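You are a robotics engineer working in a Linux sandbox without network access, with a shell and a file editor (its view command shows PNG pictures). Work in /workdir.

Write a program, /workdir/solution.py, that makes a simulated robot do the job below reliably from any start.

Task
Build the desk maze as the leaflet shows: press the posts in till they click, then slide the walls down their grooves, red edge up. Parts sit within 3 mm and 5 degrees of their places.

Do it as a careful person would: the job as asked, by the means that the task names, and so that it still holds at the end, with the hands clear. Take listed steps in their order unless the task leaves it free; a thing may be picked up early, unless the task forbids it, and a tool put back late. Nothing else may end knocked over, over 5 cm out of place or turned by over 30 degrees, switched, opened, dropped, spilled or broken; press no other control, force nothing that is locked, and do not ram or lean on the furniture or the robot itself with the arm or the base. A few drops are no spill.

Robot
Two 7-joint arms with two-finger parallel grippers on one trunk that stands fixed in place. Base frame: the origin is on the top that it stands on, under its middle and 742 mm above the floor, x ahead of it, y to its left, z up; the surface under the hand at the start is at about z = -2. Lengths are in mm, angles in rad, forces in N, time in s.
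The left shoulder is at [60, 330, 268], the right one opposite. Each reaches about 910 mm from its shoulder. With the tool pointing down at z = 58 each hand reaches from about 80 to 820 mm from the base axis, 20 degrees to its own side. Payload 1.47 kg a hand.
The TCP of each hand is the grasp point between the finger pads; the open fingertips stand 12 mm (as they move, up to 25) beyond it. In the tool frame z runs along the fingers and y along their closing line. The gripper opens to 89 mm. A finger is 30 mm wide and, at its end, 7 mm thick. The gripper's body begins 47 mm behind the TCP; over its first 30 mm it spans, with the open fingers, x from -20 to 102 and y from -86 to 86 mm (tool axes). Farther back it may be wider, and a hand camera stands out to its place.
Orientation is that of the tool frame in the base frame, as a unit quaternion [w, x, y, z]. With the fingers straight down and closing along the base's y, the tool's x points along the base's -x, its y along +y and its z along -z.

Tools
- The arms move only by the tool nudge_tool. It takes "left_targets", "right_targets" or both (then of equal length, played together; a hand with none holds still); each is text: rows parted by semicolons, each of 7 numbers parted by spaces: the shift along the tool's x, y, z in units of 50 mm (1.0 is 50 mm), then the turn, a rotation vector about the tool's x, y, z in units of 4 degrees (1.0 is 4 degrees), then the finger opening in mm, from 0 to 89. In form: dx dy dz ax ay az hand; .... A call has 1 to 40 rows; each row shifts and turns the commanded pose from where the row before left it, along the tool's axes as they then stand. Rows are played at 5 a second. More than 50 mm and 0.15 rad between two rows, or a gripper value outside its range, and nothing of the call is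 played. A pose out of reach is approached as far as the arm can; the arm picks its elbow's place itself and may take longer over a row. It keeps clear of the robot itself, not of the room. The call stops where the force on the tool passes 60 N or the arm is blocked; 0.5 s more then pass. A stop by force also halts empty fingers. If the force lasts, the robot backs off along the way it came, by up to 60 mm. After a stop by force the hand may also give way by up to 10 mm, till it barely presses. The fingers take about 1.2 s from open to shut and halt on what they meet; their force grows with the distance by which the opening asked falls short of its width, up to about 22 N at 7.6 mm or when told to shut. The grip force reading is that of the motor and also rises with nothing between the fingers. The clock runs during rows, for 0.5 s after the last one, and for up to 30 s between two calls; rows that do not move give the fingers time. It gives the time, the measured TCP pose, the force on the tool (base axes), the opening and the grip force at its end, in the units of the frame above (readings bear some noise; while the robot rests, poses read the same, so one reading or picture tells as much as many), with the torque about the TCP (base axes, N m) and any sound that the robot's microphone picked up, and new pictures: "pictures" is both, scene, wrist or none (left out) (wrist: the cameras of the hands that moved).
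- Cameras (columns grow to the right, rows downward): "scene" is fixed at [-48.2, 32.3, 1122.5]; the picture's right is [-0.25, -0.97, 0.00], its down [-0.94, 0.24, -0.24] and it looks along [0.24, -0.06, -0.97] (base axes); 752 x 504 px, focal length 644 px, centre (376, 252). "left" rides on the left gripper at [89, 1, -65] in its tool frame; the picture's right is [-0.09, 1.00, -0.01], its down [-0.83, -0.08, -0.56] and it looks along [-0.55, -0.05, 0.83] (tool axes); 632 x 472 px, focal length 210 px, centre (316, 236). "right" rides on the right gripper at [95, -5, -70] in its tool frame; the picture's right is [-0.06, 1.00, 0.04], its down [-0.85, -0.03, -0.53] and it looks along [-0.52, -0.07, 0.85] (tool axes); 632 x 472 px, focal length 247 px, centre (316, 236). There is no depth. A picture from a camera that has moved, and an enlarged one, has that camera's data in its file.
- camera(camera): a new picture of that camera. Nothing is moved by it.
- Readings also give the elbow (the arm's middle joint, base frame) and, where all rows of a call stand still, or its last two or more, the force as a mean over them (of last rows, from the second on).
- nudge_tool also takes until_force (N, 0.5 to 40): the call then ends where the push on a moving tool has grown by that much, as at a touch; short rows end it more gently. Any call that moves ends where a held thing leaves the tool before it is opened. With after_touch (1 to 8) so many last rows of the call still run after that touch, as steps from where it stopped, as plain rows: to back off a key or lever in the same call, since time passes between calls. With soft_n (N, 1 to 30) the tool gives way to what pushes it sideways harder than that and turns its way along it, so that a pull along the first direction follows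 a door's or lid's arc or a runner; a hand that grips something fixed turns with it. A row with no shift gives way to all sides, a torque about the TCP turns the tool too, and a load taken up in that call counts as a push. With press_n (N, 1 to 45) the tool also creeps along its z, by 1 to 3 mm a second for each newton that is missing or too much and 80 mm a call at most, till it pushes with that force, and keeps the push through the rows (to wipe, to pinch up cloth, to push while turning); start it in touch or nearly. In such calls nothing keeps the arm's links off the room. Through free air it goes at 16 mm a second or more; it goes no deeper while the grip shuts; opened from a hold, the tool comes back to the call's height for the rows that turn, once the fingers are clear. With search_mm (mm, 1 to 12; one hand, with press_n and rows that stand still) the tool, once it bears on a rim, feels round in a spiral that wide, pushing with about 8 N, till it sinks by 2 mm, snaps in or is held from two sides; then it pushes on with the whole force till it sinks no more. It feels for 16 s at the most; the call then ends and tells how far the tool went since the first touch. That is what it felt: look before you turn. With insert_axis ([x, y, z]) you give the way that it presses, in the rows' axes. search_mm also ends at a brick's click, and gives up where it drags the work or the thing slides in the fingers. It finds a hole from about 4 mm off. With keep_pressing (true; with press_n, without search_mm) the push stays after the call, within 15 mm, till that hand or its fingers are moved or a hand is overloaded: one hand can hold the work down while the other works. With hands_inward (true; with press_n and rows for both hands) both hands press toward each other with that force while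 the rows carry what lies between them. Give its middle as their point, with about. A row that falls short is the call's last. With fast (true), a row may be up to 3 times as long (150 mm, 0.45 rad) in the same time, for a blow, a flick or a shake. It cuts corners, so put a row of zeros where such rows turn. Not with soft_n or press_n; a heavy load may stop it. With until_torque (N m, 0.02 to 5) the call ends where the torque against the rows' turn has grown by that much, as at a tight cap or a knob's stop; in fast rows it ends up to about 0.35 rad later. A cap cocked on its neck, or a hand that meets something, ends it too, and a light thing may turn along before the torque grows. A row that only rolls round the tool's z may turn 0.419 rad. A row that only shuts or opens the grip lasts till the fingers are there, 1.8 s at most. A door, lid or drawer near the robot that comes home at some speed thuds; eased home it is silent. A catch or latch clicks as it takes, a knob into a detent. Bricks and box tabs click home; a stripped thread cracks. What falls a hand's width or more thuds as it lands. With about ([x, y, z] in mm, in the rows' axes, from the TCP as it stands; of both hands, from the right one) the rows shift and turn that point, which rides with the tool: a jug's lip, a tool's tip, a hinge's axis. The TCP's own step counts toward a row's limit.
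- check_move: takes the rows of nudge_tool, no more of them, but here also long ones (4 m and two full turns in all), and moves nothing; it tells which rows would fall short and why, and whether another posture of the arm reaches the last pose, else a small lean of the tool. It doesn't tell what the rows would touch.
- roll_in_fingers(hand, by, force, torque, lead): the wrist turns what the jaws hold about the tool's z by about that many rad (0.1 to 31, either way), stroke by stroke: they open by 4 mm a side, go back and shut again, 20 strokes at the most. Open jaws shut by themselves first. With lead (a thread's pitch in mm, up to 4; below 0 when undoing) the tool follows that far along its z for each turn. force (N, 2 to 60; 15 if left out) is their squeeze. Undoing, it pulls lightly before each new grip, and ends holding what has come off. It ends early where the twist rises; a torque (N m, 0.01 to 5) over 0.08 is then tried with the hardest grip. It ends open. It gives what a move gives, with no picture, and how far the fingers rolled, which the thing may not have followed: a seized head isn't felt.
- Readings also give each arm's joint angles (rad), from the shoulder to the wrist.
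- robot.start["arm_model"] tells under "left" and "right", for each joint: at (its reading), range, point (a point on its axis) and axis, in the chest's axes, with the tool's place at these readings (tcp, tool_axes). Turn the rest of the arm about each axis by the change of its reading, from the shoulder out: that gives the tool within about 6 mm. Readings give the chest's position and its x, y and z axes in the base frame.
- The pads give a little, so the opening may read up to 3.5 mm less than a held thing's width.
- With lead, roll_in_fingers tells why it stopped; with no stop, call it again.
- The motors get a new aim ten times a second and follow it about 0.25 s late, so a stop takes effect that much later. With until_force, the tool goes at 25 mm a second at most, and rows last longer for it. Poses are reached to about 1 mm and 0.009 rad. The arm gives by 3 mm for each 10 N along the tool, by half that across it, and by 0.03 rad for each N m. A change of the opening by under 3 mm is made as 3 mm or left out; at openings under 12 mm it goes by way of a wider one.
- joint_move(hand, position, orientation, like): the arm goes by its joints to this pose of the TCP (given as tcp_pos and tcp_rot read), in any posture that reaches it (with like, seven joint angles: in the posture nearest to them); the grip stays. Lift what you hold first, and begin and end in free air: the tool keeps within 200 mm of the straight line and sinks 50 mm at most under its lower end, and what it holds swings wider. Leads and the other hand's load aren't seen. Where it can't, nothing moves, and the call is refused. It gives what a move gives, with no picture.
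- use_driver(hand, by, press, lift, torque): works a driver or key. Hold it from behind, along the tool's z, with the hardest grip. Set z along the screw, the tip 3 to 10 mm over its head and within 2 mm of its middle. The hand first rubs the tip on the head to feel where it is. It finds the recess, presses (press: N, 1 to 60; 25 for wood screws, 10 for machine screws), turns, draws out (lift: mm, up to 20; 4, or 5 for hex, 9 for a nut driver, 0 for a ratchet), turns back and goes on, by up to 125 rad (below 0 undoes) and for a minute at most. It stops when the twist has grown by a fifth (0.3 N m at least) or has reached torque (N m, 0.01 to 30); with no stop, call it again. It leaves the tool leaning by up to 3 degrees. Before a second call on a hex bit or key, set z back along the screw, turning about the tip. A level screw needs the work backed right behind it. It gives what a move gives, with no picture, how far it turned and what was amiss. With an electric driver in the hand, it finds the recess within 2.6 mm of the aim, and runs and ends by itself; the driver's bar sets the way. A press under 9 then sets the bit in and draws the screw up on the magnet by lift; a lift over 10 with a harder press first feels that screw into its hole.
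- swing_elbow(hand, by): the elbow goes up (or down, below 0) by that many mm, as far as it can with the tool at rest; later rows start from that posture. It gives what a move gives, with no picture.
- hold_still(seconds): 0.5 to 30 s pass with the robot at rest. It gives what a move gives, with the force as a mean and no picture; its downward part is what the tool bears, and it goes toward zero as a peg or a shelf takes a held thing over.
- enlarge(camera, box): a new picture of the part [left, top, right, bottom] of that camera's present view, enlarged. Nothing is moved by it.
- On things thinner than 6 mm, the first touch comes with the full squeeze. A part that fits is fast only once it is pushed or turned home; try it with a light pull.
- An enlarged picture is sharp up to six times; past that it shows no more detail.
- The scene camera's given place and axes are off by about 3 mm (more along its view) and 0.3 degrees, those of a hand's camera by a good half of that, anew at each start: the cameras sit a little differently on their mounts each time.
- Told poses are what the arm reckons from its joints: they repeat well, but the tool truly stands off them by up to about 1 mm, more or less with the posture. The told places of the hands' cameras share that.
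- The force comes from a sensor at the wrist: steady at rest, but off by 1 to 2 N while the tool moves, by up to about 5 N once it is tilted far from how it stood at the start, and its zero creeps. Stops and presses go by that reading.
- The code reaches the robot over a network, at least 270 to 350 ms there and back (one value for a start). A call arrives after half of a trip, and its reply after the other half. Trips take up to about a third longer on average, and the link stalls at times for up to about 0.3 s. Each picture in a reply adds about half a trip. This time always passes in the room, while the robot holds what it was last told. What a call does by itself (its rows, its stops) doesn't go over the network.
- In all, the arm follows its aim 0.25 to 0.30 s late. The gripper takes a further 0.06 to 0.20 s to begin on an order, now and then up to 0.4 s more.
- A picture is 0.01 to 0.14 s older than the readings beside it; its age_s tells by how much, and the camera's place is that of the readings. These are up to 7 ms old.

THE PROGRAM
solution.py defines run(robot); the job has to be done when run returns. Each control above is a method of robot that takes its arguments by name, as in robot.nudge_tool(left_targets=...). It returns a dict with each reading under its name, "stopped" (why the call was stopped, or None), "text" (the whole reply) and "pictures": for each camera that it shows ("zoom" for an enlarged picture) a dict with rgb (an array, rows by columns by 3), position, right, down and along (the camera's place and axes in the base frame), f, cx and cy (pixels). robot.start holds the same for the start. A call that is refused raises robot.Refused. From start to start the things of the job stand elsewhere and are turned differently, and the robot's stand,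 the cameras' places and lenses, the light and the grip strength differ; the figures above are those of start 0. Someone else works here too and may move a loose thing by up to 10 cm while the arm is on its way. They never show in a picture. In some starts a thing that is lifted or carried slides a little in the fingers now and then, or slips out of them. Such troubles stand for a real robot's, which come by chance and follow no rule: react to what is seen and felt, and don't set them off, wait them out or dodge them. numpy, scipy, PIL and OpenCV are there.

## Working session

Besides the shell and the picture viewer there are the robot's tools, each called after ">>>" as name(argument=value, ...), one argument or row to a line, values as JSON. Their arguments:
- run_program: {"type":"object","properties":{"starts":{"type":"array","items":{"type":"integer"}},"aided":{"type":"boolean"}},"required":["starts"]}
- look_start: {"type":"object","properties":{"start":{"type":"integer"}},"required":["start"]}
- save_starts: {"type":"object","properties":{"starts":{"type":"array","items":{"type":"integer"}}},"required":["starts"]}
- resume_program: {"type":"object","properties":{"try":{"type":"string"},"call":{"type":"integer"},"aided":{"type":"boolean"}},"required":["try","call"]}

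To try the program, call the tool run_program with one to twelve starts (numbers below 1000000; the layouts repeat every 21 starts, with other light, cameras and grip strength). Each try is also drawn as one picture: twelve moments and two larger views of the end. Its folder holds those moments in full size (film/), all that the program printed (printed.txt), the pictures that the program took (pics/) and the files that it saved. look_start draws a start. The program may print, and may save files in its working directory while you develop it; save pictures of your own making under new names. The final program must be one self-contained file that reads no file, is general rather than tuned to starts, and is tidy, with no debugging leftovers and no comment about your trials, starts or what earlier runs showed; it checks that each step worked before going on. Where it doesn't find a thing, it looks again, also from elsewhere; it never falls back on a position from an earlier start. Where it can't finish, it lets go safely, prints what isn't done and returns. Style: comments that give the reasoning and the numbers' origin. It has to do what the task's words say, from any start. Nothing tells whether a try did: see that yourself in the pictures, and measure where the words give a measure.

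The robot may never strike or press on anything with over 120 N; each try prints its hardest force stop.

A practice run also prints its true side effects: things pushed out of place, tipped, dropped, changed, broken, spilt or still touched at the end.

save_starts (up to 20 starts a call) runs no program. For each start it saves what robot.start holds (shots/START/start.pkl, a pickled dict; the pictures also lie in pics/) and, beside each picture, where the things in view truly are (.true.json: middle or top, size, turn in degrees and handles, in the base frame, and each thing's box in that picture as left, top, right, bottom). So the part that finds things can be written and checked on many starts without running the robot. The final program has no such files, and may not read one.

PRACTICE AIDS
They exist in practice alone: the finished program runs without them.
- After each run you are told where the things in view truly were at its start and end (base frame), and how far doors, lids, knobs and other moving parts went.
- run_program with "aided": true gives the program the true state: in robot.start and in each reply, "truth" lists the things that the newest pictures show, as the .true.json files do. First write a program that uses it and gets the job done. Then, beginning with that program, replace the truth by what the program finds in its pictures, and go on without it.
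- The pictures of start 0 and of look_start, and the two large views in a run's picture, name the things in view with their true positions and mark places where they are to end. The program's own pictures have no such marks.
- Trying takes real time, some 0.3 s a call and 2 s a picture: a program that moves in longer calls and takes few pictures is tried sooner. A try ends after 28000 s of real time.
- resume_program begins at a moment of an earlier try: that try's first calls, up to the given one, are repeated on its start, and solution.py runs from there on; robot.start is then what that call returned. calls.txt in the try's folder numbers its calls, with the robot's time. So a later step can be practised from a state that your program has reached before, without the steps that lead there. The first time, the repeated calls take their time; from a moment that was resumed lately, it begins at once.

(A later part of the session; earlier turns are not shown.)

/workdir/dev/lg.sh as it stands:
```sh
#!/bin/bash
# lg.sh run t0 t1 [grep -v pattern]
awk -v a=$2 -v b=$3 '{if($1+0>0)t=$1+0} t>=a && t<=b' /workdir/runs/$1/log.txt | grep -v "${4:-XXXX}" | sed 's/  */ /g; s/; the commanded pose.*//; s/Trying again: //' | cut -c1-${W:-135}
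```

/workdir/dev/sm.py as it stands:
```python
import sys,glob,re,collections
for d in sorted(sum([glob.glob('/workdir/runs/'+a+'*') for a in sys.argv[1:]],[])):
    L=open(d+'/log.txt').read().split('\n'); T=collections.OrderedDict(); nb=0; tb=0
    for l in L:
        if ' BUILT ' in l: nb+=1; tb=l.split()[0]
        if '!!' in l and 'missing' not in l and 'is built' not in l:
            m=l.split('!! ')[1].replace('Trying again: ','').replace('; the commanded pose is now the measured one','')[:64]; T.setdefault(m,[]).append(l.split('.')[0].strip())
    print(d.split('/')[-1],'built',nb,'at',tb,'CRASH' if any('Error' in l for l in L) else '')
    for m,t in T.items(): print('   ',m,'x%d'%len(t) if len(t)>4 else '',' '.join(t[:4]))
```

>>> run_program(
  starts=[206,208,220,223,225,227,228,229,235,211,212,213],
)

```text
start 206: the program ran to its end; ended at 1873 s after 852 calls; force stops 0; side effects: none; picture: runs/041_start206/film.png
truly, at the start (base frame, mm): short wall middle [634.0, 306.0, 9.0], turned 59.0 degrees; short wall middle [179.0, -289.0, 9.0], turned -122.0 degrees; short wall middle [209.0, 296.0, 9.0], turned -97.0 degrees; short wall middle [256.0, -324.0, 9.0], turned 70.0 degrees; short wall middle [374.0, 141.0, 9.0], turned -51.0 degrees; short wall middle [105.0, -159.0, 9.0], turned 165.0 degrees; short wall middle [148.0, 200.0, 9.0], turned 138.0 degrees; short wall middle [310.0, -288.0, 9.0], turned -93.0 degrees; short wall middle [380.0, 405.0, 9.0], turned 49.0 degrees; short wall middle [430.0, -289.0, 9.0], turned -90.0 degrees; short wall middle [580.0, 341.0, 9.0], turned 69.0 degrees; short wall middle [501.0, -331.0, 9.0], turned -11.0 degrees; grooved post middle [469.0, 144.0, -2.0], turned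 -10.0 degrees; grooved post middle [298.0, 147.0, -2.0], turned 31.0 degrees; grooved post middle [524.0, 173.0, -2.0], turned 141.0 degrees; grooved post middle [271.0, 291.0, -2.0], turned 49.0 degrees
truly, at the end (base frame, mm): short wall middle [410.0, 63.0, 24.0], turned -10.0 degrees; short wall middle [252.0, -46.0, 24.0], turned 80.0 degrees; short wall middle [236.0, -136.0, 24.0], turned 80.0 degrees; short wall middle [320.0, 80.0, 24.0], turned 170.0 degrees; short wall middle [446.0, 10.0, 24.0], turned -100.0 degrees; short wall middle [267.0, 42.0, 24.0], turned -100.0 degrees; short wall middle [272.0, -189.0, 24.0], turned 170.0 degrees; short wall middle [304.0, -10.0, 24.0], turned -10.0 degrees; short wall middle [378.0, -116.0, 24.0], turned -10.0 degrees; short wall middle [430.0, -79.0, 24.0], turned -100.0 degrees; short wall middle [414.0, -168.0, 24.0], turned 80.0 degrees; short wall middle [362.0, -204.0, 24.0], turned -10.0 degrees; grooved post middle [349.0, -18.0, 21.0], turned 170.0 degrees; grooved post middle [333.0, -107.0, 21.0], turned 170.0 degrees; grooved post middle [317.0, -197.0, 21.0], turned 170.0 degrees; grooved post middle [438.0, -34.0, 21.0], turned 170.0 degrees
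A post has slipped out of the right hand.
The maze is built.

start 208: the program ran to its end; ended at 1778 s after 816 calls; force stops 0; side effects: none; picture: runs/041_start208/film.png
truly, at the start (base frame, mm): short wall middle [227.0, 292.0, 12.0], turned -162.0 degrees; short wall middle [463.0, -182.0, 12.0], turned 123.0 degrees; short wall middle [102.0, 150.0, 12.0], turned -23.0 degrees; short wall middle [333.0, -178.0, 12.0], turned 137.0 degrees; short wall middle [446.0, 296.0, 12.0], turned -79.0 degrees; short wall middle [117.0, -55.0, 12.0], turned 112.0 degrees; short wall middle [113.0, 462.0, 12.0], turned -180.0 degrees; short wall middle [379.0, -441.0, 12.0], turned 34.0 degrees; short wall middle [308.0, 313.0, 12.0], turned -113.0 degrees; short wall middle [227.0, -250.0, 12.0], turned 77.0 degrees; short wall middle [479.0, 393.0, 12.0], turned 84.0 degrees; short wall middle [515.0, -397.0, 12.0], turned -29.0 degrees; grooved post middle [214.0, 361.0, -1.0], turned -178.0 degrees; grooved post middle [374.0, 468.0, 2.0], turned 89.0 degrees; grooved post middle [387.0, 375.0, -1.0], turned 4.0 degrees; grooved post middle [401.0, 276.0, -1.0], turned 21.0 degrees
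truly, at the end (base frame, mm): short wall middle [352.0, 220.0, 30.0], turned -174.0 degrees; short wall middle [250.0, 209.0, 30.0], turned -174.0 degrees; short wall middle [213.0, 49.0, 30.0], turned -84.0 degrees; short wall middle [374.0, 13.0, 30.0], turned -174.0 degrees; short wall middle [420.0, 70.0, 30.0], turned -84.0 degrees; short wall middle [203.0, 152.0, 30.0], turned 96.0 degrees; short wall middle [224.0, -54.0, 30.0], turned -84.0 degrees; short wall middle [410.0, 174.0, 30.0], turned 96.0 degrees; short wall middle [261.0, 105.0, 30.0], turned -174.0 degrees; short wall middle [385.0, -90.0, 30.0], turned -174.0 degrees; short wall middle [431.0, -33.0, 30.0], turned 96.0 degrees; short wall middle [281.0, -101.0, 30.0], turned 6.0 degrees; grooved post middle [415.0, 121.0, 25.0], turned -174.0 degrees; grooved post middle [426.0, 18.0, 25.0], turned -174.0 degrees; grooved post middle [219.0, -3.0, 25.0], turned -174.0 degrees; grooved post middle [323.0, 8.0, 25.0], turned -174.0 degrees
The maze is built.

start 220: the program ran to its end; ended at 1587 s after 748 calls; force stops 0; side effects: none; picture: runs/041_start220/film.png
truly, at the start (base frame, mm): short wall middle [108.0, 182.0, 11.0], turned -177.0 degrees; short wall middle [41.0, -127.0, 11.0], turned -7.0 degrees; short wall middle [204.0, 275.0, 11.0], turned 38.0 degrees; short wall middle [423.0, -421.0, 11.0], turned -138.0 degrees; short wall middle [382.0, 434.0, 11.0], turned -92.0 degrees; short wall middle [237.0, -305.0, 11.0], turned -50.0 degrees; short wall middle [345.0, 246.0, 11.0], turned -151.0 degrees; short wall middle [191.0, -507.0, 11.0], turned -150.0 degrees; short wall middle [427.0, 145.0, 11.0], turned 151.0 degrees; short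 wall middle [353.0, -326.0, 11.0], turned 121.0 degrees; short wall middle [527.0, 240.0, 11.0], turned 157.0 degrees; grooved post middle [285.0, 436.0, -1.0], turned 106.0 degrees; grooved post middle [546.0, 312.0, -1.0], turned -4.0 degrees; grooved post middle [485.0, 424.0, -1.0], turned 67.0 degrees; grooved post middle [530.0, 184.0, -1.0], turned -158.0 degrees; grooved post middle [256.0, -230.0, -1.0], turned 152.0 degrees
truly, at the end (base frame, mm): short wall middle [188.0, -126.0, 28.0], turned 79.0 degrees; short wall middle [224.0, 71.0, 28.0], turned -100.0 degrees; short wall middle [206.0, -28.0, 28.0], turned -100.0 degrees; short wall middle [384.0, -161.0, 28.0], turned -100.0 degrees; short wall middle [420.0, 35.0, 28.0], turned -100.0 degrees; short wall middle [325.0, -201.0, 28.0], turned -10.0 degrees; short wall middle [344.0, -103.0, 28.0], turned 170.0 degrees; short wall middle [380.0, 93.0, 28.0], turned -10.0 degrees; short wall middle [281.0, 111.0, 28.0], turned 170.0 degrees; short wall middle [264.0, 13.0, 28.0], turned 169.0 degrees; short wall middle [228.0, -184.0, 28.0], turned 170.0 degrees; short wall middle [402.0, -64.0, 28.0], turned 80.0 degrees; grooved post middle [393.0, -112.0, 24.0], turned 170.0 degrees; grooved post middle [197.0, -76.0, 24.0], turned 170.0 degrees; grooved post middle [215.0, 22.0, 24.0], turned 170.0 degrees; grooved post middle [331.0, 102.0, 24.0], turned 169.0 degrees
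The maze is built.

start 223: the program ran to its end; ended at 1489 s after 724 calls; force stops 0; side effects: none; picture: runs/041_start223/film.png
truly, at the start (base frame, mm): short wall middle [121.0, -46.0, 11.0], turned 2.0 degrees; short wall middle [205.0, -348.0, 11.0], turned -100.0 degrees; short wall middle [166.0, 93.0, 11.0], turned -75.0 degrees; short wall middle [298.0, -352.0, 11.0], turned 176.0 degrees; short wall middle [79.0, 228.0, 11.0], turned -140.0 degrees; short wall middle [322.0, -405.0, 11.0], turned -157.0 degrees; short wall middle [484.0, -6.0, 11.0], turned 80.0 degrees; short wall middle [82.0, -205.0, 11.0], turned 89.0 degrees; short wall middle [366.0, 152.0, 11.0], turned 151.0 degrees; short wall middle [132.0, -148.0, 11.0], turned 86.0 degrees; short wall middle [536.0, 122.0, 11.0], turned -2.0 degrees; short wall middle [451.0, -489.0, 11.0], turned -4.0 degrees; grooved post middle [327.0, 118.0, -2.0], turned 24.0 degrees; grooved post middle [442.0, 103.0, -2.0], turned -52.0 degrees; grooved post middle [339.0, 338.0, -2.0], turned 44.0 degrees; grooved post middle [280.0, 239.0, -2.0], turned -136.0 degrees
truly, at the end (base frame, mm): short wall middle [256.0, -257.0, 28.0], turned -5.0 degrees; short wall middle [210.0, -200.0, 28.0], turned -95.0 degrees; short wall middle [368.0, -163.0, 28.0], turned -5.0 degrees; short wall middle [276.0, -52.0, 28.0], turned 175.0 degrees; short wall middle [219.0, -99.0, 28.0], turned 85.0 degrees; short wall middle [434.0, -14.0, 28.0], turned -95.0 degrees; short wall middle [359.0, -266.0, 28.0], turned 175.0 degrees; short wall middle [229.0, 4.0, 28.0], turned 84.0 degrees; short wall middle [424.0, -117.0, 28.0], turned 85.0 degrees; short wall middle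 [284.0, 51.0, 28.0], turned -5.0 degrees; short wall middle [388.0, 41.0, 28.0], turned -5.0 degrees; short wall middle [415.0, -220.0, 28.0], turned 85.0 degrees; grooved post middle [336.0, 46.0, 24.0], turned 175.0 degrees; grooved post middle [429.0, -66.0, 24.0], turned 175.0 degrees; grooved post middle [215.0, -149.0, 24.0], turned 175.0 degrees; grooved post middle [317.0, -159.0, 24.0], turned 175.0 degrees
The maze is built.

start 225: the program ran to its end; ended at 1585 s after 789 calls; force stops 0; side effects: none; picture: runs/041_start225/film.png
truly, at the start (base frame, mm): short wall middle [391.0, 656.0, 9.0], turned 11.0 degrees; short wall middle [460.0, -111.0, 9.0], turned 124.0 degrees; short wall middle [73.0, 234.0, 9.0], turned 35.0 degrees; short wall middle [459.0, -219.0, 9.0], turned -124.0 degrees; short wall middle [561.0, 494.0, 9.0], turned 98.0 degrees; short wall middle [64.0, -106.0, 9.0], turned -49.0 degrees; short wall middle [120.0, 182.0, 9.0], turned -84.0 degrees; short wall middle [379.0, 454.0, 9.0], turned 89.0 degrees; short wall middle [120.0, -6.0, 9.0], turned -152.0 degrees; short wall middle [257.0, -279.0, 9.0], turned 28.0 degrees; grooved post middle [486.0, 340.0, -2.0], turned -43.0 degrees; grooved post middle [517.0, 574.0, -2.0], turned -7.0 degrees; grooved post middle [446.0, 441.0, -2.0], turned -132.0 degrees; grooved post middle [370.0, -24.0, -2.0], turned -57.0 degrees; grooved post middle [355.0, -214.0, 0.0], turned -55.0 degrees; grooved post middle [406.0, -269.0, -2.0], turned -94.0 degrees
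truly, at the end (base frame, mm): short wall middle [294.0, 329.0, 25.0], turned 178.0 degrees; short wall middle [423.0, 95.0, 25.0], turned 88.0 degrees; short wall middle [239.0, 101.0, 25.0], turned -92.0 degrees; short wall middle [426.0, 187.0, 25.0], turned -92.0 degrees; short wall middle [284.0, 54.0, 25.0], turned -2.0 degrees; short wall middle [375.0, 51.0, 25.0], turned -2.0 degrees; short wall middle [243.0, 193.0, 25.0], turned -92.0 degrees; short wall middle [386.0, 325.0, 25.0], turned -2.0 degrees; short wall middle [379.0, 143.0, 25.0], turned -2.0 degrees; short wall middle [246.0, 285.0, 25.0], turned 88.0 degrees; short wall middle [291.0, 238.0, 25.0], turned -2.0 degrees; short wall middle [430.0, 278.0, 25.0], turned -92.0 degrees; grooved post middle [329.0, 53.0, 21.0], turned 178.0 degrees; grooved post middle [333.0, 144.0, 21.0], turned 177.0 degrees; grooved post middle [340.0, 327.0, 21.0], turned 178.0 degrees; grooved post middle [428.0, 232.0, 21.0], turned 178.0 degrees
The maze is built.

start 227: the program ran to its end; ended at 1505 s after 750 calls; force stops 0; side effects: none; picture: runs/041_start227/film.png
truly, at the start (base frame, mm): short wall middle [634.0, 306.0, 9.0], turned 59.0 degrees; short wall middle [179.0, -289.0, 9.0], turned -122.0 degrees; short wall middle [209.0, 296.0, 9.0], turned -97.0 degrees; short wall middle [256.0, -324.0, 9.0], turned 70.0 degrees; short wall middle [374.0, 141.0, 9.0], turned -51.0 degrees; short wall middle [105.0, -159.0, 9.0], turned 165.0 degrees; short wall middle [148.0, 200.0, 9.0], turned 138.0 degrees; short wall middle [310.0, -288.0, 9.0], turned -93.0 degrees; short wall middle [380.0, 405.0, 9.0], turned 49.0 degrees; short wall middle [430.0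, -289.0, 9.0], turned -90.0 degrees; short wall middle [580.0, 341.0, 9.0], turned 69.0 degrees; short wall middle [501.0, -331.0, 9.0], turned -11.0 degrees; grooved post middle [469.0, 144.0, -2.0], turned -10.0 degrees; grooved post middle [298.0, 147.0, -2.0], turned 31.0 degrees; grooved post middle [524.0, 173.0, -2.0], turned 141.0 degrees; grooved post middle [271.0, 291.0, -2.0], turned 49.0 degrees
truly, at the end (base frame, mm): short wall middle [362.0, -205.0, 24.0], turned -10.0 degrees; short wall middle [252.0, -46.0, 24.0], turned 80.0 degrees; short wall middle [236.0, -136.0, 24.0], turned 80.0 degrees; short wall middle [320.0, 80.0, 24.0], turned 170.0 degrees; short wall middle [447.0, 11.0, 24.0], turned -100.0 degrees; short wall middle [268.0, 43.0, 24.0], turned -100.0 degrees; short wall middle [272.0, -189.0, 24.0], turned 169.0 degrees; short wall middle [304.0, -10.0, 24.0], turned -10.0 degrees; short wall middle [378.0, -116.0, 24.0], turned -10.0 degrees; short wall middle [431.0, -78.0, 24.0], turned -100.0 degrees; short wall middle [415.0, -168.0, 24.0], turned 80.0 degrees; short wall middle [410.0, 64.0, 24.0], turned -10.0 degrees; grooved post middle [349.0, -18.0, 21.0], turned 170.0 degrees; grooved post middle [333.0, -107.0, 21.0], turned 170.0 degrees; grooved post middle [317.0, -196.0, 21.0], turned 170.0 degrees; grooved post middle [438.0, -34.0, 21.0], turned 170.0 degrees
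The maze is built.

start 228: the program ran to its end; ended at 1535 s after 757 calls; force stops 0; side effects: none; picture: runs/041_start228/film.png
truly, at the start (base frame, mm): short wall middle [133.0, 176.0, 12.0], turned 91.0 degrees; short wall middle [379.0, -428.0, 12.0], turned -53.0 degrees; short wall middle [470.0, 517.0, 12.0], turned 82.0 degrees; short wall middle [576.0, -258.0, 12.0], turned 65.0 degrees; short wall middle [236.0, 329.0, 12.0], turned 131.0 degrees; short wall middle [93.0, -169.0, 12.0], turned -105.0 degrees; short wall middle [354.0, 310.0, 12.0], turned -106.0 degrees; short wall middle [177.0, -398.0, 12.0], turned 8.0 degrees; short wall middle [422.0, 308.0, 12.0], turned -108.0 degrees; short wall middle [271.0, -240.0, 12.0], turned 23.0 degrees; short wall middle [586.0, 382.0, 12.0], turned -68.0 degrees; short wall middle [587.0, -355.0, 12.0], turned -111.0 degrees; grooved post middle [586.0, 261.0, 1.0], turned 80.0 degrees; grooved post middle [522.0, 110.0, -1.0], turned -42.0 degrees; grooved post middle [222.0, 230.0, -1.0], turned 44.0 degrees; grooved post middle [503.0, 421.0, -1.0], turned -73.0 degrees
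truly, at the end (base frame, mm): short wall middle [413.0, -113.0, 28.0], turned 179.0 degrees; short wall middle [414.0, -14.0, 28.0], turned -1.0 degrees; short wall middle [463.0, -64.0, 28.0], turned 89.0 degrees; short wall middle [319.0, 185.0, 28.0], turned 179.0 degrees; short wall middle [270.0, 137.0, 28.0], turned 89.0 degrees; short wall middle [419.0, 183.0, 28.0], turned -1.0 degrees; short wall middle [319.0, 86.0, 28.0], turned 179.0 degrees; short wall middle [266.0, -61.0, 28.0], turned 89.0 degrees; short wall middle [465.0, 34.0, 28.0], turned -91.0 degrees; short wall middle [467.0, 132.0, 28.0], turned 89.0 degrees; short wall middle [315.0, -111.0, 28.0], turned 179.0 degrees; short wall middle [268.0, 38.0, 28.0], turned -91.0 degrees; grooved post middle [464.0, -15.0, 24.0], turned 178.0 degrees; grooved post middle [364.0, -112.0, 24.0], turned 179.0 degrees; grooved post middle [366.0, -13.0, 24.0], turned 179.0 degrees; grooved post middle [267.0, -12.0, 24.0], turned 179.0 degrees
The maze is built.

start 229: the program ran to its end; ended at 1796 s after 840 calls; force stops 0; side effects: none; picture: runs/041_start229/film.png
truly, at the start (base frame, mm): short wall middle [228.0, 292.0, 12.0], turned -162.0 degrees; short wall middle [463.0, -183.0, 12.0], turned 123.0 degrees; short wall middle [333.0, -178.0, 12.0], turned 137.0 degrees; short wall middle [446.0, 296.0, 12.0], turned -79.0 degrees; short wall middle [379.0, -442.0, 12.0], turned 34.0 degrees; short wall middle [308.0, 313.0, 12.0], turned -113.0 degrees; short wall middle [227.0, -250.0, 12.0], turned 77.0 degrees; short wall middle [479.0, 393.0, 12.0], turned 84.0 degrees; short wall middle [515.0, -397.0, 12.0], turned -29.0 degrees; grooved post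 middle [214.0, 361.0, -1.0], turned -178.0 degrees; grooved post middle [374.0, 467.0, 3.0], turned 89.0 degrees; grooved post middle [387.0, 375.0, -1.0], turned 4.0 degrees; grooved post middle [401.0, 276.0, -1.0], turned 21.0 degrees; grooved post middle [158.0, -45.0, -1.0], turned 144.0 degrees; grooved post middle [170.0, -269.0, -1.0], turned 98.0 degrees; grooved post middle [318.0, -268.0, -1.0], turned -150.0 degrees
truly, at the end (base frame, mm): short wall middle [356.0, 220.0, 30.0], turned -174.0 degrees; short wall middle [253.0, 209.0, 30.0], turned -174.0 degrees; short wall middle [217.0, 48.0, 30.0], turned -84.0 degrees; short wall middle [378.0, 13.0, 30.0], turned -174.0 degrees; short wall middle [424.0, 70.0, 30.0], turned -84.0 degrees; short wall middle [207.0, 152.0, 30.0], turned 96.0 degrees; short wall middle [228.0, -55.0, 30.0], turned -84.0 degrees; short wall middle [414.0, 173.0, 30.0], turned 96.0 degrees; short wall middle [264.0, 105.0, 30.0], turned -174.0 degrees; short wall middle [389.0, -90.0, 30.0], turned -174.0 degrees; short wall middle [435.0, -34.0, 30.0], turned 96.0 degrees; short wall middle [285.0, -101.0, 30.0], turned 6.0 degrees; grooved post middle [337.0, -96.0, 25.0], turned -174.0 degrees; grooved post middle [429.0, 18.0, 25.0], turned -174.0 degrees; grooved post middle [223.0, -4.0, 25.0], turned -174.0 degrees; grooved post middle [326.0, 7.0, 25.0], turned -174.0 degrees
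A post has slipped out of the right hand.
The maze is built.

start 235: the program ran to its end; ended at 1087 s after 516 calls; force stops 0; side effects: dm post is still touched; picture: runs/041_start235/film.png
truly, at the start (base frame, mm): short wall middle [573.0, 297.0, 19.0], turned -49.0 degrees; short wall middle [63.0, -115.0, 19.0], turned 61.0 degrees; short wall middle [554.0, 433.0, 19.0], turned 112.0 degrees; short wall middle [408.0, -296.0, 19.0], turned -8.0 degrees; short wall middle [454.0, 201.0, 19.0], turned 9.0 degrees; short wall middle [114.0, -257.0, 19.0], turned 168.0 degrees; short wall middle [358.0, 196.0, 19.0], turned -49.0 degrees; short wall middle [236.0, -321.0, 19.0], turned 155.0 degrees; short wall middle [226.0, 398.0, 19.0], turned 134.0 degrees; short wall middle [472.0, -20.0, 19.0], turned -95.0 degrees; short wall middle [71.0, 165.0, 19.0], turned -10.0 degrees; short wall middle [345.0, -527.0, 19.0], turned 128.0 degrees; grooved post middle [449.0, 244.0, 6.0], turned 25.0 degrees; grooved post middle [81.0, 55.0, 6.0], turned -47.0 degrees; grooved post middle [116.0, 236.0, 6.0], turned 91.0 degrees; grooved post middle [240.0, 269.0, 6.0], turned 45.0 degrees
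truly, at the end (base frame, mm): short wall middle [573.0, 297.0, 19.0], turned -49.0 degrees; short wall middle [63.0, -115.0, 19.0], turned 61.0 degrees; short wall middle [554.0, 433.0, 19.0], turned 112.0 degrees; short wall middle [408.0, -296.0, 19.0], turned -8.0 degrees; short wall middle [454.0, 201.0, 19.0], turned 9.0 degrees; short wall middle [114.0, -257.0, 19.0], turned 168.0 degrees; short wall middle [358.0, 196.0, 19.0], turned -49.0 degrees; short wall middle [236.0, -321.0, 19.0], turned 155.0 degrees; short wall middle [226.0, 398.0, 19.0], turned 134.0 degrees; short wall middle [472.0, -20.0, 19.0], turned -95.0 degrees; short wall middle [71.0, 165.0, 19.0], turned -10.0 degrees; short wall middle [345.0, -527.0, 19.0], turned 128.0 degrees; grooved post middle [212.0, -69.0, 32.0], turned 171.0 degrees; grooved post middle [81.0, 54.0, 10.0], turned -29.0 degrees; grooved post middle [344.0, 116.0, 32.0], turned 171.0 degrees; grooved post middle [296.0, -185.0, 32.0], turned 171.0 degrees
Not finished: the post at (2, 2) would not go in.
Posts missing: [(2, 2)]
Walls missing: [((1, 0), (1, 1)), ((2, 1), (2, 2)), ((0, 2), (1, 2)), ((1, 2), (2, 2)), ((2, 2), (3, 2)), ((0, 0), (0, 1)), ((3, 0), (3, 1)), ((0, 1), (0, 2)), ((3, 1), (3, 2)), ((0, 0), (1, 0)), ((1, 0), (2, 0)), ((2, 0), (3, 0))]
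The left hand stays where it is: stopped in row 1 (left hand): the arm was blocked (arm near the robot's body); the commanded pose is now the measured one
The right hand stays where it is: stopped in row 1 (left hand): the arm was blocked (arm near the robot's body); the commanded pose is now the measured one

start 211: the program ran to its end; ended at 1466 s after 752 calls; force stops 0; side effects: none; picture: runs/041_start211/film.png
truly, at the start (base frame, mm): short wall middle [123.0, 42.0, 12.0], turned -128.0 degrees; short wall middle [215.0, -253.0, 12.0], turned -108.0 degrees; short wall middle [210.0, 258.0, 12.0], turned 1.0 degrees; short wall middle [165.0, -66.0, 12.0], turned -94.0 degrees; short wall middle [223.0, 499.0, 12.0], turned -54.0 degrees; short wall middle [417.0, -490.0, 12.0], turned 136.0 degrees; short wall middle [582.0, 263.0, 12.0], turned -5.0 degrees; short wall middle [416.0, -282.0, 12.0], turned -100.0 degrees; short wall middle [413.0, 269.0, 12.0], turned -151.0 degrees; short wall middle [499.0, -298.0, 12.0], turned -167.0 degrees; short wall middle [183.0, 194.0, 12.0], turned -156.0 degrees; short wall middle [107.0, -234.0, 12.0], turned 0.0 degrees; grooved post middle [376.0, 183.0, 1.0], turned -177.0 degrees; grooved post middle [539.0, 400.0, 1.0], turned 161.0 degrees; grooved post middle [357.0, 438.0, 1.0], turned 93.0 degrees; grooved post middle [330.0, 307.0, 1.0], turned -90.0 degrees
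truly, at the end (base frame, mm): short wall middle [386.0, -148.0, 28.0], turned 173.0 degrees; short wall middle [419.0, 131.0, 28.0], turned -7.0 degrees; short wall middle [293.0, -137.0, 28.0], turned -7.0 degrees; short wall middle [397.0, -56.0, 28.0], turned 173.0 degrees; short wall middle [316.0, 50.0, 28.0], turned 173.0 degrees; short wall middle [438.0, -108.0, 28.0], turned -97.0 degrees; short wall middle [326.0, 143.0, 28.0], turned -7.0 degrees; short wall middle [450.0, -14.0, 28.0], turned -97.0 degrees; short wall middle [461.0, 80.0, 28.0], turned -97.0 degrees; short wall middle [274.0, 102.0, 28.0], turned -96.0 degrees; short wall middle [263.0, 8.0, 28.0], turned -97.0 degrees; short wall middle [252.0, -86.0, 28.0], turned 83.0 degrees; grooved post middle [444.0, -61.0, 24.0], turned 173.0 degrees; grooved post middle [362.0, 44.0, 24.0], turned 173.0 degrees; grooved post middle [373.0, 137.0, 24.0], turned 173.0 degrees; grooved post middle [268.0, 55.0, 24.0], turned 173.0 degrees
The maze is built.

start 212: the program ran to its end; ended at 1556 s after 756 calls; force stops 0; side effects: none; picture: runs/041_start212/film.png
truly, at the start (base frame, mm): short wall middle [429.0, 532.0, 12.0], turned 76.0 degrees; short wall middle [158.0, 103.0, 12.0], turned -100.0 degrees; short wall middle [134.0, 253.0, 12.0], turned -91.0 degrees; short wall middle [187.0, -38.0, 12.0], turned 57.0 degrees; short wall middle [333.0, 326.0, 12.0], turned -31.0 degrees; short wall middle [341.0, -209.0, 12.0], turned 45.0 degrees; short wall middle [434.0, 340.0, 12.0], turned 103.0 degrees; short wall middle [396.0, -423.0, 12.0], turned 22.0 degrees; short wall middle [180.0, 449.0, 12.0], turned -53.0 degrees; short wall middle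 [84.0, -119.0, 12.0], turned -6.0 degrees; short wall middle [522.0, 384.0, 12.0], turned 82.0 degrees; short wall middle [418.0, -197.0, 12.0], turned -99.0 degrees; grooved post middle [217.0, 278.0, 0.0], turned -135.0 degrees; grooved post middle [385.0, 369.0, 0.0], turned -111.0 degrees; grooved post middle [124.0, 120.0, 0.0], turned 80.0 degrees; grooved post middle [498.0, 298.0, 0.0], turned -103.0 degrees
truly, at the end (base frame, mm): short wall middle [403.0, 204.0, 28.0], turned -1.0 degrees; short wall middle [304.0, 108.0, 28.0], turned -1.0 degrees; short wall middle [254.0, -37.0, 28.0], turned -91.0 degrees; short wall middle [450.0, 57.0, 28.0], turned 89.0 degrees; short wall middle [400.0, 10.0, 28.0], turned -1.0 degrees; short wall middle [451.0, 154.0, 28.0], turned 89.0 degrees; short wall middle [305.0, 206.0, 28.0], turned -1.0 degrees; short wall middle [449.0, -39.0, 28.0], turned 89.0 degrees; short wall middle [256.0, 60.0, 28.0], turned -91.0 degrees; short wall middle [256.0, 157.0, 28.0], turned 89.0 degrees; short wall middle [399.0, -88.0, 28.0], turned -1.0 degrees; short wall middle [302.0, -86.0, 28.0], turned -1.0 degrees; grooved post middle [352.0, 10.0, 24.0], turned 179.0 degrees; grooved post middle [354.0, 205.0, 24.0], turned 179.0 degrees; grooved post middle [353.0, 107.0, 24.0], turned 179.0 degrees; grooved post middle [256.0, 109.0, 24.0], turned 180.0 degrees
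A post has slipped out of the right hand.
The maze is built.

start 213: the program ran to its end; ended at 3009 s after 821 calls; force stops 0; side effects: none; picture: runs/041_start213/film.png
truly, at the start (base frame, mm): short wall middle [230.0, 395.0, 12.0], turned 28.0 degrees; short wall middle [160.0, -80.0, 12.0], turned 156.0 degrees; short wall middle [201.0, 238.0, 12.0], turned -118.0 degrees; short wall middle [177.0, 36.0, 12.0], turned -105.0 degrees; short wall middle [596.0, 299.0, 12.0], turned 128.0 degrees; short wall middle [306.0, -180.0, 12.0], turned 93.0 degrees; short wall middle [281.0, 463.0, 12.0], turned 139.0 degrees; short wall middle [181.0, -219.0, 12.0], turned 114.0 degrees; short wall middle [462.0, 251.0, 12.0], turned -108.0 degrees; short wall middle [359.0, -422.0, 12.0], turned 173.0 degrees; short wall middle [279.0, 248.0, 12.0], turned 60.0 degrees; short wall middle [561.0, -236.0, 12.0], turned 31.0 degrees; grooved post middle [632.0, 461.0, 1.0], turned 104.0 degrees; grooved post middle [536.0, 368.0, 1.0], turned -109.0 degrees; grooved post middle [463.0, 484.0, 1.0], turned -62.0 degrees; grooved post middle [397.0, 287.0, 1.0], turned -165.0 degrees
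truly, at the end (base frame, mm): short wall middle [230.0, 395.0, 12.0], turned 28.0 degrees; short wall middle [160.0, -80.0, 12.0], turned 156.0 degrees; short wall middle [201.0, 238.0, 12.0], turned -118.0 degrees; short wall middle [177.0, 36.0, 12.0], turned -105.0 degrees; short wall middle [596.0, 299.0, 12.0], turned 128.0 degrees; short wall middle [306.0, -180.0, 12.0], turned 93.0 degrees; short wall middle [281.0, 463.0, 12.0], turned 139.0 degrees; short wall middle [181.0, -219.0, 12.0], turned 114.0 degrees; short wall middle [462.0, 251.0, 12.0], turned -108.0 degrees; short wall middle [359.0, -422.0, 12.0], turned 173.0 degrees; short wall middle [279.0, 248.0, 12.0], turned 60.0 degrees; short wall middle [561.0, -236.0, 12.0], turned 31.0 degrees; grooved post middle [442.0, -19.0, 30.0], turned 173.0 degrees; grooved post middle [349.0, -96.0, 23.0], turned 173.0 degrees; grooved post middle [360.0, -8.0, 23.0], turned 173.0 degrees; grooved post middle [282.0, 91.0, 23.0], turned 173.0 degrees
A post has slipped out of the right hand.
Not finished: time cap.
Posts missing: [(2, 2)]
Walls missing: [((1, 0), (1, 1)), ((2, 1), (2, 2)), ((0, 2), (1, 2)), ((1, 2), (2, 2)), ((2, 2), (3, 2)), ((0, 0), (0, 1)), ((3, 0), (3, 1)), ((0, 1), (0, 2)), ((3, 1), (3, 2)), ((0, 0), (1, 0)), ((1, 0), (2, 0)), ((2, 0), (3, 0))]
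time cap
```

```bash
cd /workdir/dev; python sm.py 041 | cut -c1-260; t=$(grep BUILT ../runs/041_start235/log.txt | tail -1 | awk '{print $1}'); W=200 ./lg.sh 041_start235 $t 2000 | head -30
```

```text
041_start206 built 20 at 1852.0 
    there is no room to grasp a post  696 927
    there is no post where one was seen  1054
    stopped (right hand): the held thing left the tool  1114
    A post has slipped out of the right hand.  1115
041_start208 built 20 at 1766.0 
    stopped in row 15 (left hand): the arm was blocked (arm near the  497
    the fingers have missed the post  636
    there is no post where one was seen  653
041_start211 built 20 at 1452.6 
    the fingers have missed the post  484
    there is no post where one was seen  713
041_start212 built 20 at 1547.1 
    there is no post where one was seen  113
    stopped (right hand): the held thing left the tool  433
    A post has slipped out of the right hand.  435
    the wall has turned in the fingers  1525
041_start213 built 7 at 647.1 CRASH
    stopped in row 3 (right hand): the held thing left the tool  702
    A post has slipped out of the right hand.  703
    there is no post where one was seen x7 785 915 1057 1173
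    the left arm has no clear way  1173 2695
    no post is to be found  1549 1954 2401
    Not finished: time cap.  3006
    time cap  3009
041_start220 built 20 at 1567.2 
041_start223 built 20 at 1474.5 
    there is no post where one was seen  469 517
041_start225 built 20 at 1567.2 
    the fingers came down on something  763 794
    the fingers have missed the post  837 878
041_start227 built 20 at 1487.7 
    the fingers have missed the post  577
    there is no post where one was seen  589
041_start228 built 20 at 1523.7 
041_start229 built 20 at 1777.3 
    there is no post where one was seen  302
    stopped (right hand): the held thing left the tool  455
    A post has slipped out of the right hand.  457
    the fingers came down on something  1014 1045
    the fingers have missed the post  1085
041_start235 built 7 at 850.1 
    the fingers have missed the post  133
    there is no post where one was seen  146
    the left arm finds no way  342
    the right hand cannot get down to a post  589
    stopped in row 2 (left hand): the arm was blocked (arm near the   937
    stopped in row 1 (left hand): the arm was blocked (arm near the  x55 940 943 945 948
    Not finished: the post at (2, 2) would not go in.  1066
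    The left hand stays where it is: stopped in row 1 (left hand): t  1076
    The right hand stays where it is: stopped in row 1 (left hand):   1087
 850.1 sits [-0.68 0.48 -0.32] 
 850.1 BUILT post (1,2) 
 859.7 search post [292.7 -102.5 0.34] 1 0 ([332.2 -181.7],[391.1 -147.1],[95.9 41.8]) d043
 859.7 examine post [343.3 -173.9 23.6] [11.0 7.84 6.35] [-1.00 0.00 0.00] 0.10 d044
 859.7 examine post [387.2 -156.1 23.6] [-3.85 -8.99 6.35] [-1.00 -0.00 -0.00] 0.20 d045
 859.7 examine post [78.8 52.8 6.69] [-17.1 11.0 -10.6] [-1.00 -0.00 -0.00] 0.36 d046
 890.6 search post [314.6 35.8 0.34] 1 1 ([354.2 -144.1],[343.6 -94.3]) d047
 890.6 examine post [370.8 -144.1 23.6] [16.7 -0.08 6.36] [-1.00 -0.00 -0.00] 0.16 d048
 890.6 examine post [335.4 -103.9 34.0] [-8.25 -9.55 16.7] [-0.84 -0.03 -0.54] 0.24 d049
 890.6 fetch post [79.3 55.9 6.69] left 10.64 (True,1,-0.44,0.00,11,6.00) 0 [1.38 -0.79 -0.11 3.04 0.45 0.69 1.84] 
 915.0 examine post [77.7 57.0 6.73] [-1.54 1.12 0.04] [-1.00 0.00 -0.00] 0.76 d050
 915.0 take left 11.42 (True,1,-0.44,0.00,0,6.00) 0 
 936.4 gripped -0.29 45.90 46.59 [-0.38 -0.35 -0.10] 
 937.6 .. [86.2, 61.6, 33.9] stopped in row 2 (left hand): the arm was blocked (arm near the robot's body)
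 937.6 !! stopped in row 2 (left hand): the arm was blocked (arm near the robot's body)
 940.3 .. [86.1, 61.5, 33.7] stopped in row 1 (left hand): the arm was blocked (arm near the robot's body)
 940.3 !! stopped in row 1 (left hand): the arm was blocked (arm near the robot's body)
 943.0 .. [86.1, 61.6, 33.6] stopped in row 1 (left hand): the arm was blocked (arm near the robot's body)
 943.0 !! stopped in row 1 (left hand): the arm was blocked (arm near the robot's body)
 945.6 .. [86.2, 61.5, 33.6] stopped in row 1 (left hand): the arm was blocked (arm near the robot's body)
 945.6 !! stopped in row 1 (left hand): the arm was blocked (arm near the robot's body)
 948.3 .. [86.1, 61.5, 33.6] stopped in row 1 (left hand): the arm was blocked (arm near the robot's body)
 948.3 !! stopped in row 1 (left hand): the arm was blocked (arm near the robot's body)
 951.0 .. [86.1, 61.5, 33.5] stopped in row 1 (left hand): the arm was blocked (arm near the robot's body)
 951.0 !! stopped in row 1 (left hand): the arm was blocked (arm near the robot's body)
 953.6 .. [86.2, 61.6, 33.5] stopped in row 1 (left hand): the arm was blocked (arm near the robot's body)
 953.6 !! stopped in row 1 (left hand): the arm was blocked (arm near the robot's body)
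 956.3 .. [86.1, 61.5, 33.5] stopped in row 1 (left hand): the arm was blocked (arm near the robot's body)
 956.3 !! stopped in row 1 (left hand): the arm was blocked (arm near the robot's body)
 958.9 .. [86.2, 61.6, 33.4] stopped in row 1 (left hand): the arm was blocked (arm near the robot's body)
```

```bash
cd /workdir/dev; grep -n "BUILT\|!!" ../runs/041_start213/log.txt | cut -c1-130 | head -30
```

```text
19: 195.2 BUILT post (1,0) 
34: 265.8 BUILT post (2,0) 
51: 343.2 BUILT post (0,1) 
67: 417.4 BUILT post (1,1) 
84: 491.3 BUILT post (2,1) 
100: 570.3 BUILT post (3,1) 
116: 647.1 BUILT post (1,2) 
124: 702.0 !! Trying again: stopped in row 3 (right hand): the held thing left the tool; the commanded pose is now the measured on
125: 703.7 !! A post has slipped out of the right hand.
138: 785.9 !! Trying again: there is no post where one was seen
155: 915.2 !! Trying again: there is no post where one was seen
175:1057.6 !! Trying again: there is no post where one was seen
191:1173.7 !! Trying again: there is no post where one was seen
192:1173.7 !! Trying again: the left arm has no clear way
250:1549.8 !! Trying again: no post is to be found
307:1954.3 !! Trying again: no post is to be found
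315:1997.2 !! Trying again: there is no post where one was seen
374:2401.1 !! Trying again: no post is to be found
394:2545.0 !! Trying again: there is no post where one was seen
417:2695.4 !! Trying again: there is no post where one was seen
418:2695.4 !! Trying again: the left arm has no clear way
480:3006.1 !! Not finished: time cap.
481:3006.1 !! Posts missing: [(2, 2)]
482:3006.1 !! Walls missing: [((1, 0), (1, 1)), ((2, 1), (2, 2)), ((0, 2), (1, 2)), ((1, 2), (2, 2)), ((2, 2), (3, 2)), ((0, 0), (
483:3009.0 !! time cap
```

```bash
cd /workdir/dev; W=210 ./lg.sh 041_start213 647 800 | head -30; grep "examine post \[4[34]" ../runs/041_start213/log.txt | cut -c1-120 | head -20; ls ../runs/041_start213/film; tail -3 ../runs/041_start235/calls.txt; ls ../runs/041_start235/film
```

```text
 647.1 sits [-1.21 0.57 -0.28] 
 647.1 BUILT post (1,2) 
 647.1 fetch post [635.5 456.3 1.19] left 5.49 (False,0,0.00,0.42,-19,6.00) 0 [-0.19 0.51 0.00 1.62 0.00 1.01 -0.81] 
 661.2 examine post [634.6 456.9 1.19] [2.57 -4.63 0.01] [-1.00 -0.00 0.00] 0.82 d029
 661.2 take left 1.24 (False,1,0.00,0.00,-19,6.00) 0 
 675.8 gripped -0.16 11.20 11.09 [-0.17 0.11 0.18] 
 681.0 inspect post [-0.22 -0.39 -0.19] [-0.01 0.17 0.07] 0.82 d030
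 689.7 taken 11.20 [0.05 -0.15 0.19] [0.14 0.27 -0.11] 
 702.0 .. [437.0, -17.9, 85.7] stopped in row 3 (right hand): the held thing left the tool
 702.0 !! stopped in row 3 (right hand): the held thing left the tool
 703.7 !! A post has slipped out of the right hand.
 711.4 search post [436.4 -17.7 -4.36] 1 0 ([432.0 -12.8],[440.5 -44.8],[436.1 -81.1],[369.4 140.1],[385.9 -17.9]) d031
 711.4 examine post [441.0 -18.1 29.1] [8.96 -5.37 18.7] [-0.00 0.00 -1.00] 0.56 d032
 711.4 examine post [437.0 -39.9 24.2] [-3.56 4.88 13.8] [-0.29 0.89 -0.35] 0.28 d033
 711.4 examine post [447.9 -87.0 2.92] [11.8 -5.92 -7.50] [-0.98 0.17 -0.12] 0.37 d034
 711.4 examine post [358.7 113.6 25.1] [-10.7 -26.6 14.7] [-0.51 0.74 -0.44] 0.36 d035
 747.6 search post [436.4 -17.7 -4.36] 1 0 ([430.3 -25.6],[434.0 -61.5],[381.2 -90.0],[373.6 -26.0]) d036
 747.6 examine post [442.2 -20.0 28.5] [11.9 5.61 18.1] [0.00 0.00 -1.00] 0.48 d037
 747.6 examine post [419.4 -58.4 10.1] [-14.6 3.07 -0.37] [-0.94 0.05 0.35] 0.35 d038
 747.6 examine post [394.3 -71.1 19.2] [13.1 18.9 8.77] [-0.55 0.83 -0.08] 0.40 d039
 747.6 examine post [382.2 -41.2 25.8] [8.57 -15.2 15.4] [-0.13 0.93 0.34] 0.58 d040
 747.6 fetch post [382.2 -41.2 25.8] right 5.12 (False,0,0.00,0.00,0,6.00) 0 [0.73 0.01 -0.00 2.32 -0.00 0.82 -0.72] 
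 785.9 examine post [379.9 -41.6 24.2] [-2.32 -0.37 -1.59] [-0.93 -0.02 0.37] 0.51 d041
 785.9 !! there is no post where one was seen
 796.8 search post [382.2 -41.2 -4.36] 1 0 ([387.9 -18.4],[432.5 -42.0],[459.2 -3.07],[391.2 117.0],[381.9 131.1],[432.7 160.5]) d042
 796.8 examine post [390.4 -39.3 20.3] [2.50 -20.9 9.90] [-0.94 0.31 0.12] 0.51 d043
 796.8 examine post [415.7 -54.4 22.9] [-16.8 -12.4 12.4] [-0.91 0.30 -0.30] 0.34 d044
 796.8 examine post [443.8 -16.9 28.6] [-15.3 -13.9 18.1] [0.00 -0.00 -1.00] 0.55 d045
 796.8 examine post [376.7 91.1 22.6] [-14.5 -25.9 12.2] [-0.22 0.84 -0.50] 0.21 d046
 711.4 examine post [441.0 -18.1 29.1] [8.96 -5.37 18.7] [-0.00 0.00 -1.00] 0.56 d032
 711.4 examine post [437.0 -39.9 24.2] [-3.56 4.88 13.8] [-0.29 0.89 -0.35] 0.28 d033
 711.4 examine post [447.9 -87.0 2.92] [11.8 -5.92 -7.50] [-0.98 0.17 -0.12] 0.37 d034
 747.6 examine post [442.2 -20.0 28.5] [11.9 5.61 18.1] [0.00 0.00 -1.00] 0.48 d037
 796.8 examine post [443.8 -16.9 28.6] [-15.3 -13.9 18.1] [0.00 -0.00 -1.00] 0.55 d045
 874.3 examine post [444.5 -22.3 28.2] [-11.0 18.4 17.8] [0.01 -0.01 -1.00] 0.59 d053
 874.3 examine post [440.0 169.9 11.7] [10.2 3.56 1.26] [-0.15 0.81 -0.57] 0.40 d054
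 915.2 examine post [441.9 -18.7 30.1] [-2.61 3.67 1.86] [0.00 -0.10 -1.00] 0.53 d056
 929.6 examine post [441.7 -18.0 29.6] [-2.32 2.62 19.2] [0.00 0.01 -1.00] 0.54 d058
 929.6 examine post [430.5 161.5 1.18] [-1.56 -1.92 -9.25] [-1.00 -0.00 0.00] 0.00 d060
 966.0 examine post [438.5 -18.1 28.1] [7.23 7.14 17.6] [0.02 -0.02 -1.00] 0.31 d063
 966.0 examine post [442.0 -18.7 29.5] [-6.43 13.5 19.1] [0.01 0.01 -1.00] 0.55 d064
 991.4 examine post [443.9 -19.8 28.6] [-14.0 9.47 18.2] [0.01 -0.05 -1.00] 0.56 d069
1026.9 examine post [440.1 -17.3 29.1] [14.9 -9.57 18.7] [0.00 0.00 -1.00] 0.59 d071
1026.9 examine post [445.3 -85.4 1.62] [7.27 -6.92 -8.81] [-0.91 0.42 -0.02] 0.39 d072
1057.6 examine post [441.8 -19.3 30.5] [1.74 -2.04 1.45] [0.11 0.00 -0.99] 0.53 d074
1079.6 examine post [449.2 138.2 27.1] [5.25 -5.76 16.7] [-0.74 0.44 -0.51] 0.18 d078
1649.6 examine post [442.1 -21.6 27.0] [3.75 21.7 16.5] [-0.05 -0.00 -1.00] 0.57 d158
1705.2 examine post [444.4 179.4 8.18] [13.2 13.1 -2.25] [-0.76 0.45 -0.47] 0.28 d167
1966.8 examine post [444.6 -16.4 28.8] [-13.5 -11.9 18.4] [0.04 -0.03 -1.00] 0.60 d205
00_0s.png
01_62s.png
02_143s.png
03_292s.png
04_451s.png
05_698s.png
06_986s.png
07_1225s.png
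08_1513s.png
09_2070s.png
10_2557s.png
11_3009s.png
510 1084.6 s nudge_tool
511 1086.3 s nudge_tool
512 1087.2 s nudge_tool
00_0s.png
01_48s.png
02_82s.png
03_144s.png
04_189s.png
05_269s.png
06_340s.png
07_477s.png
08_599s.png
09_826s.png
10_974s.png
11_1087s.png
```

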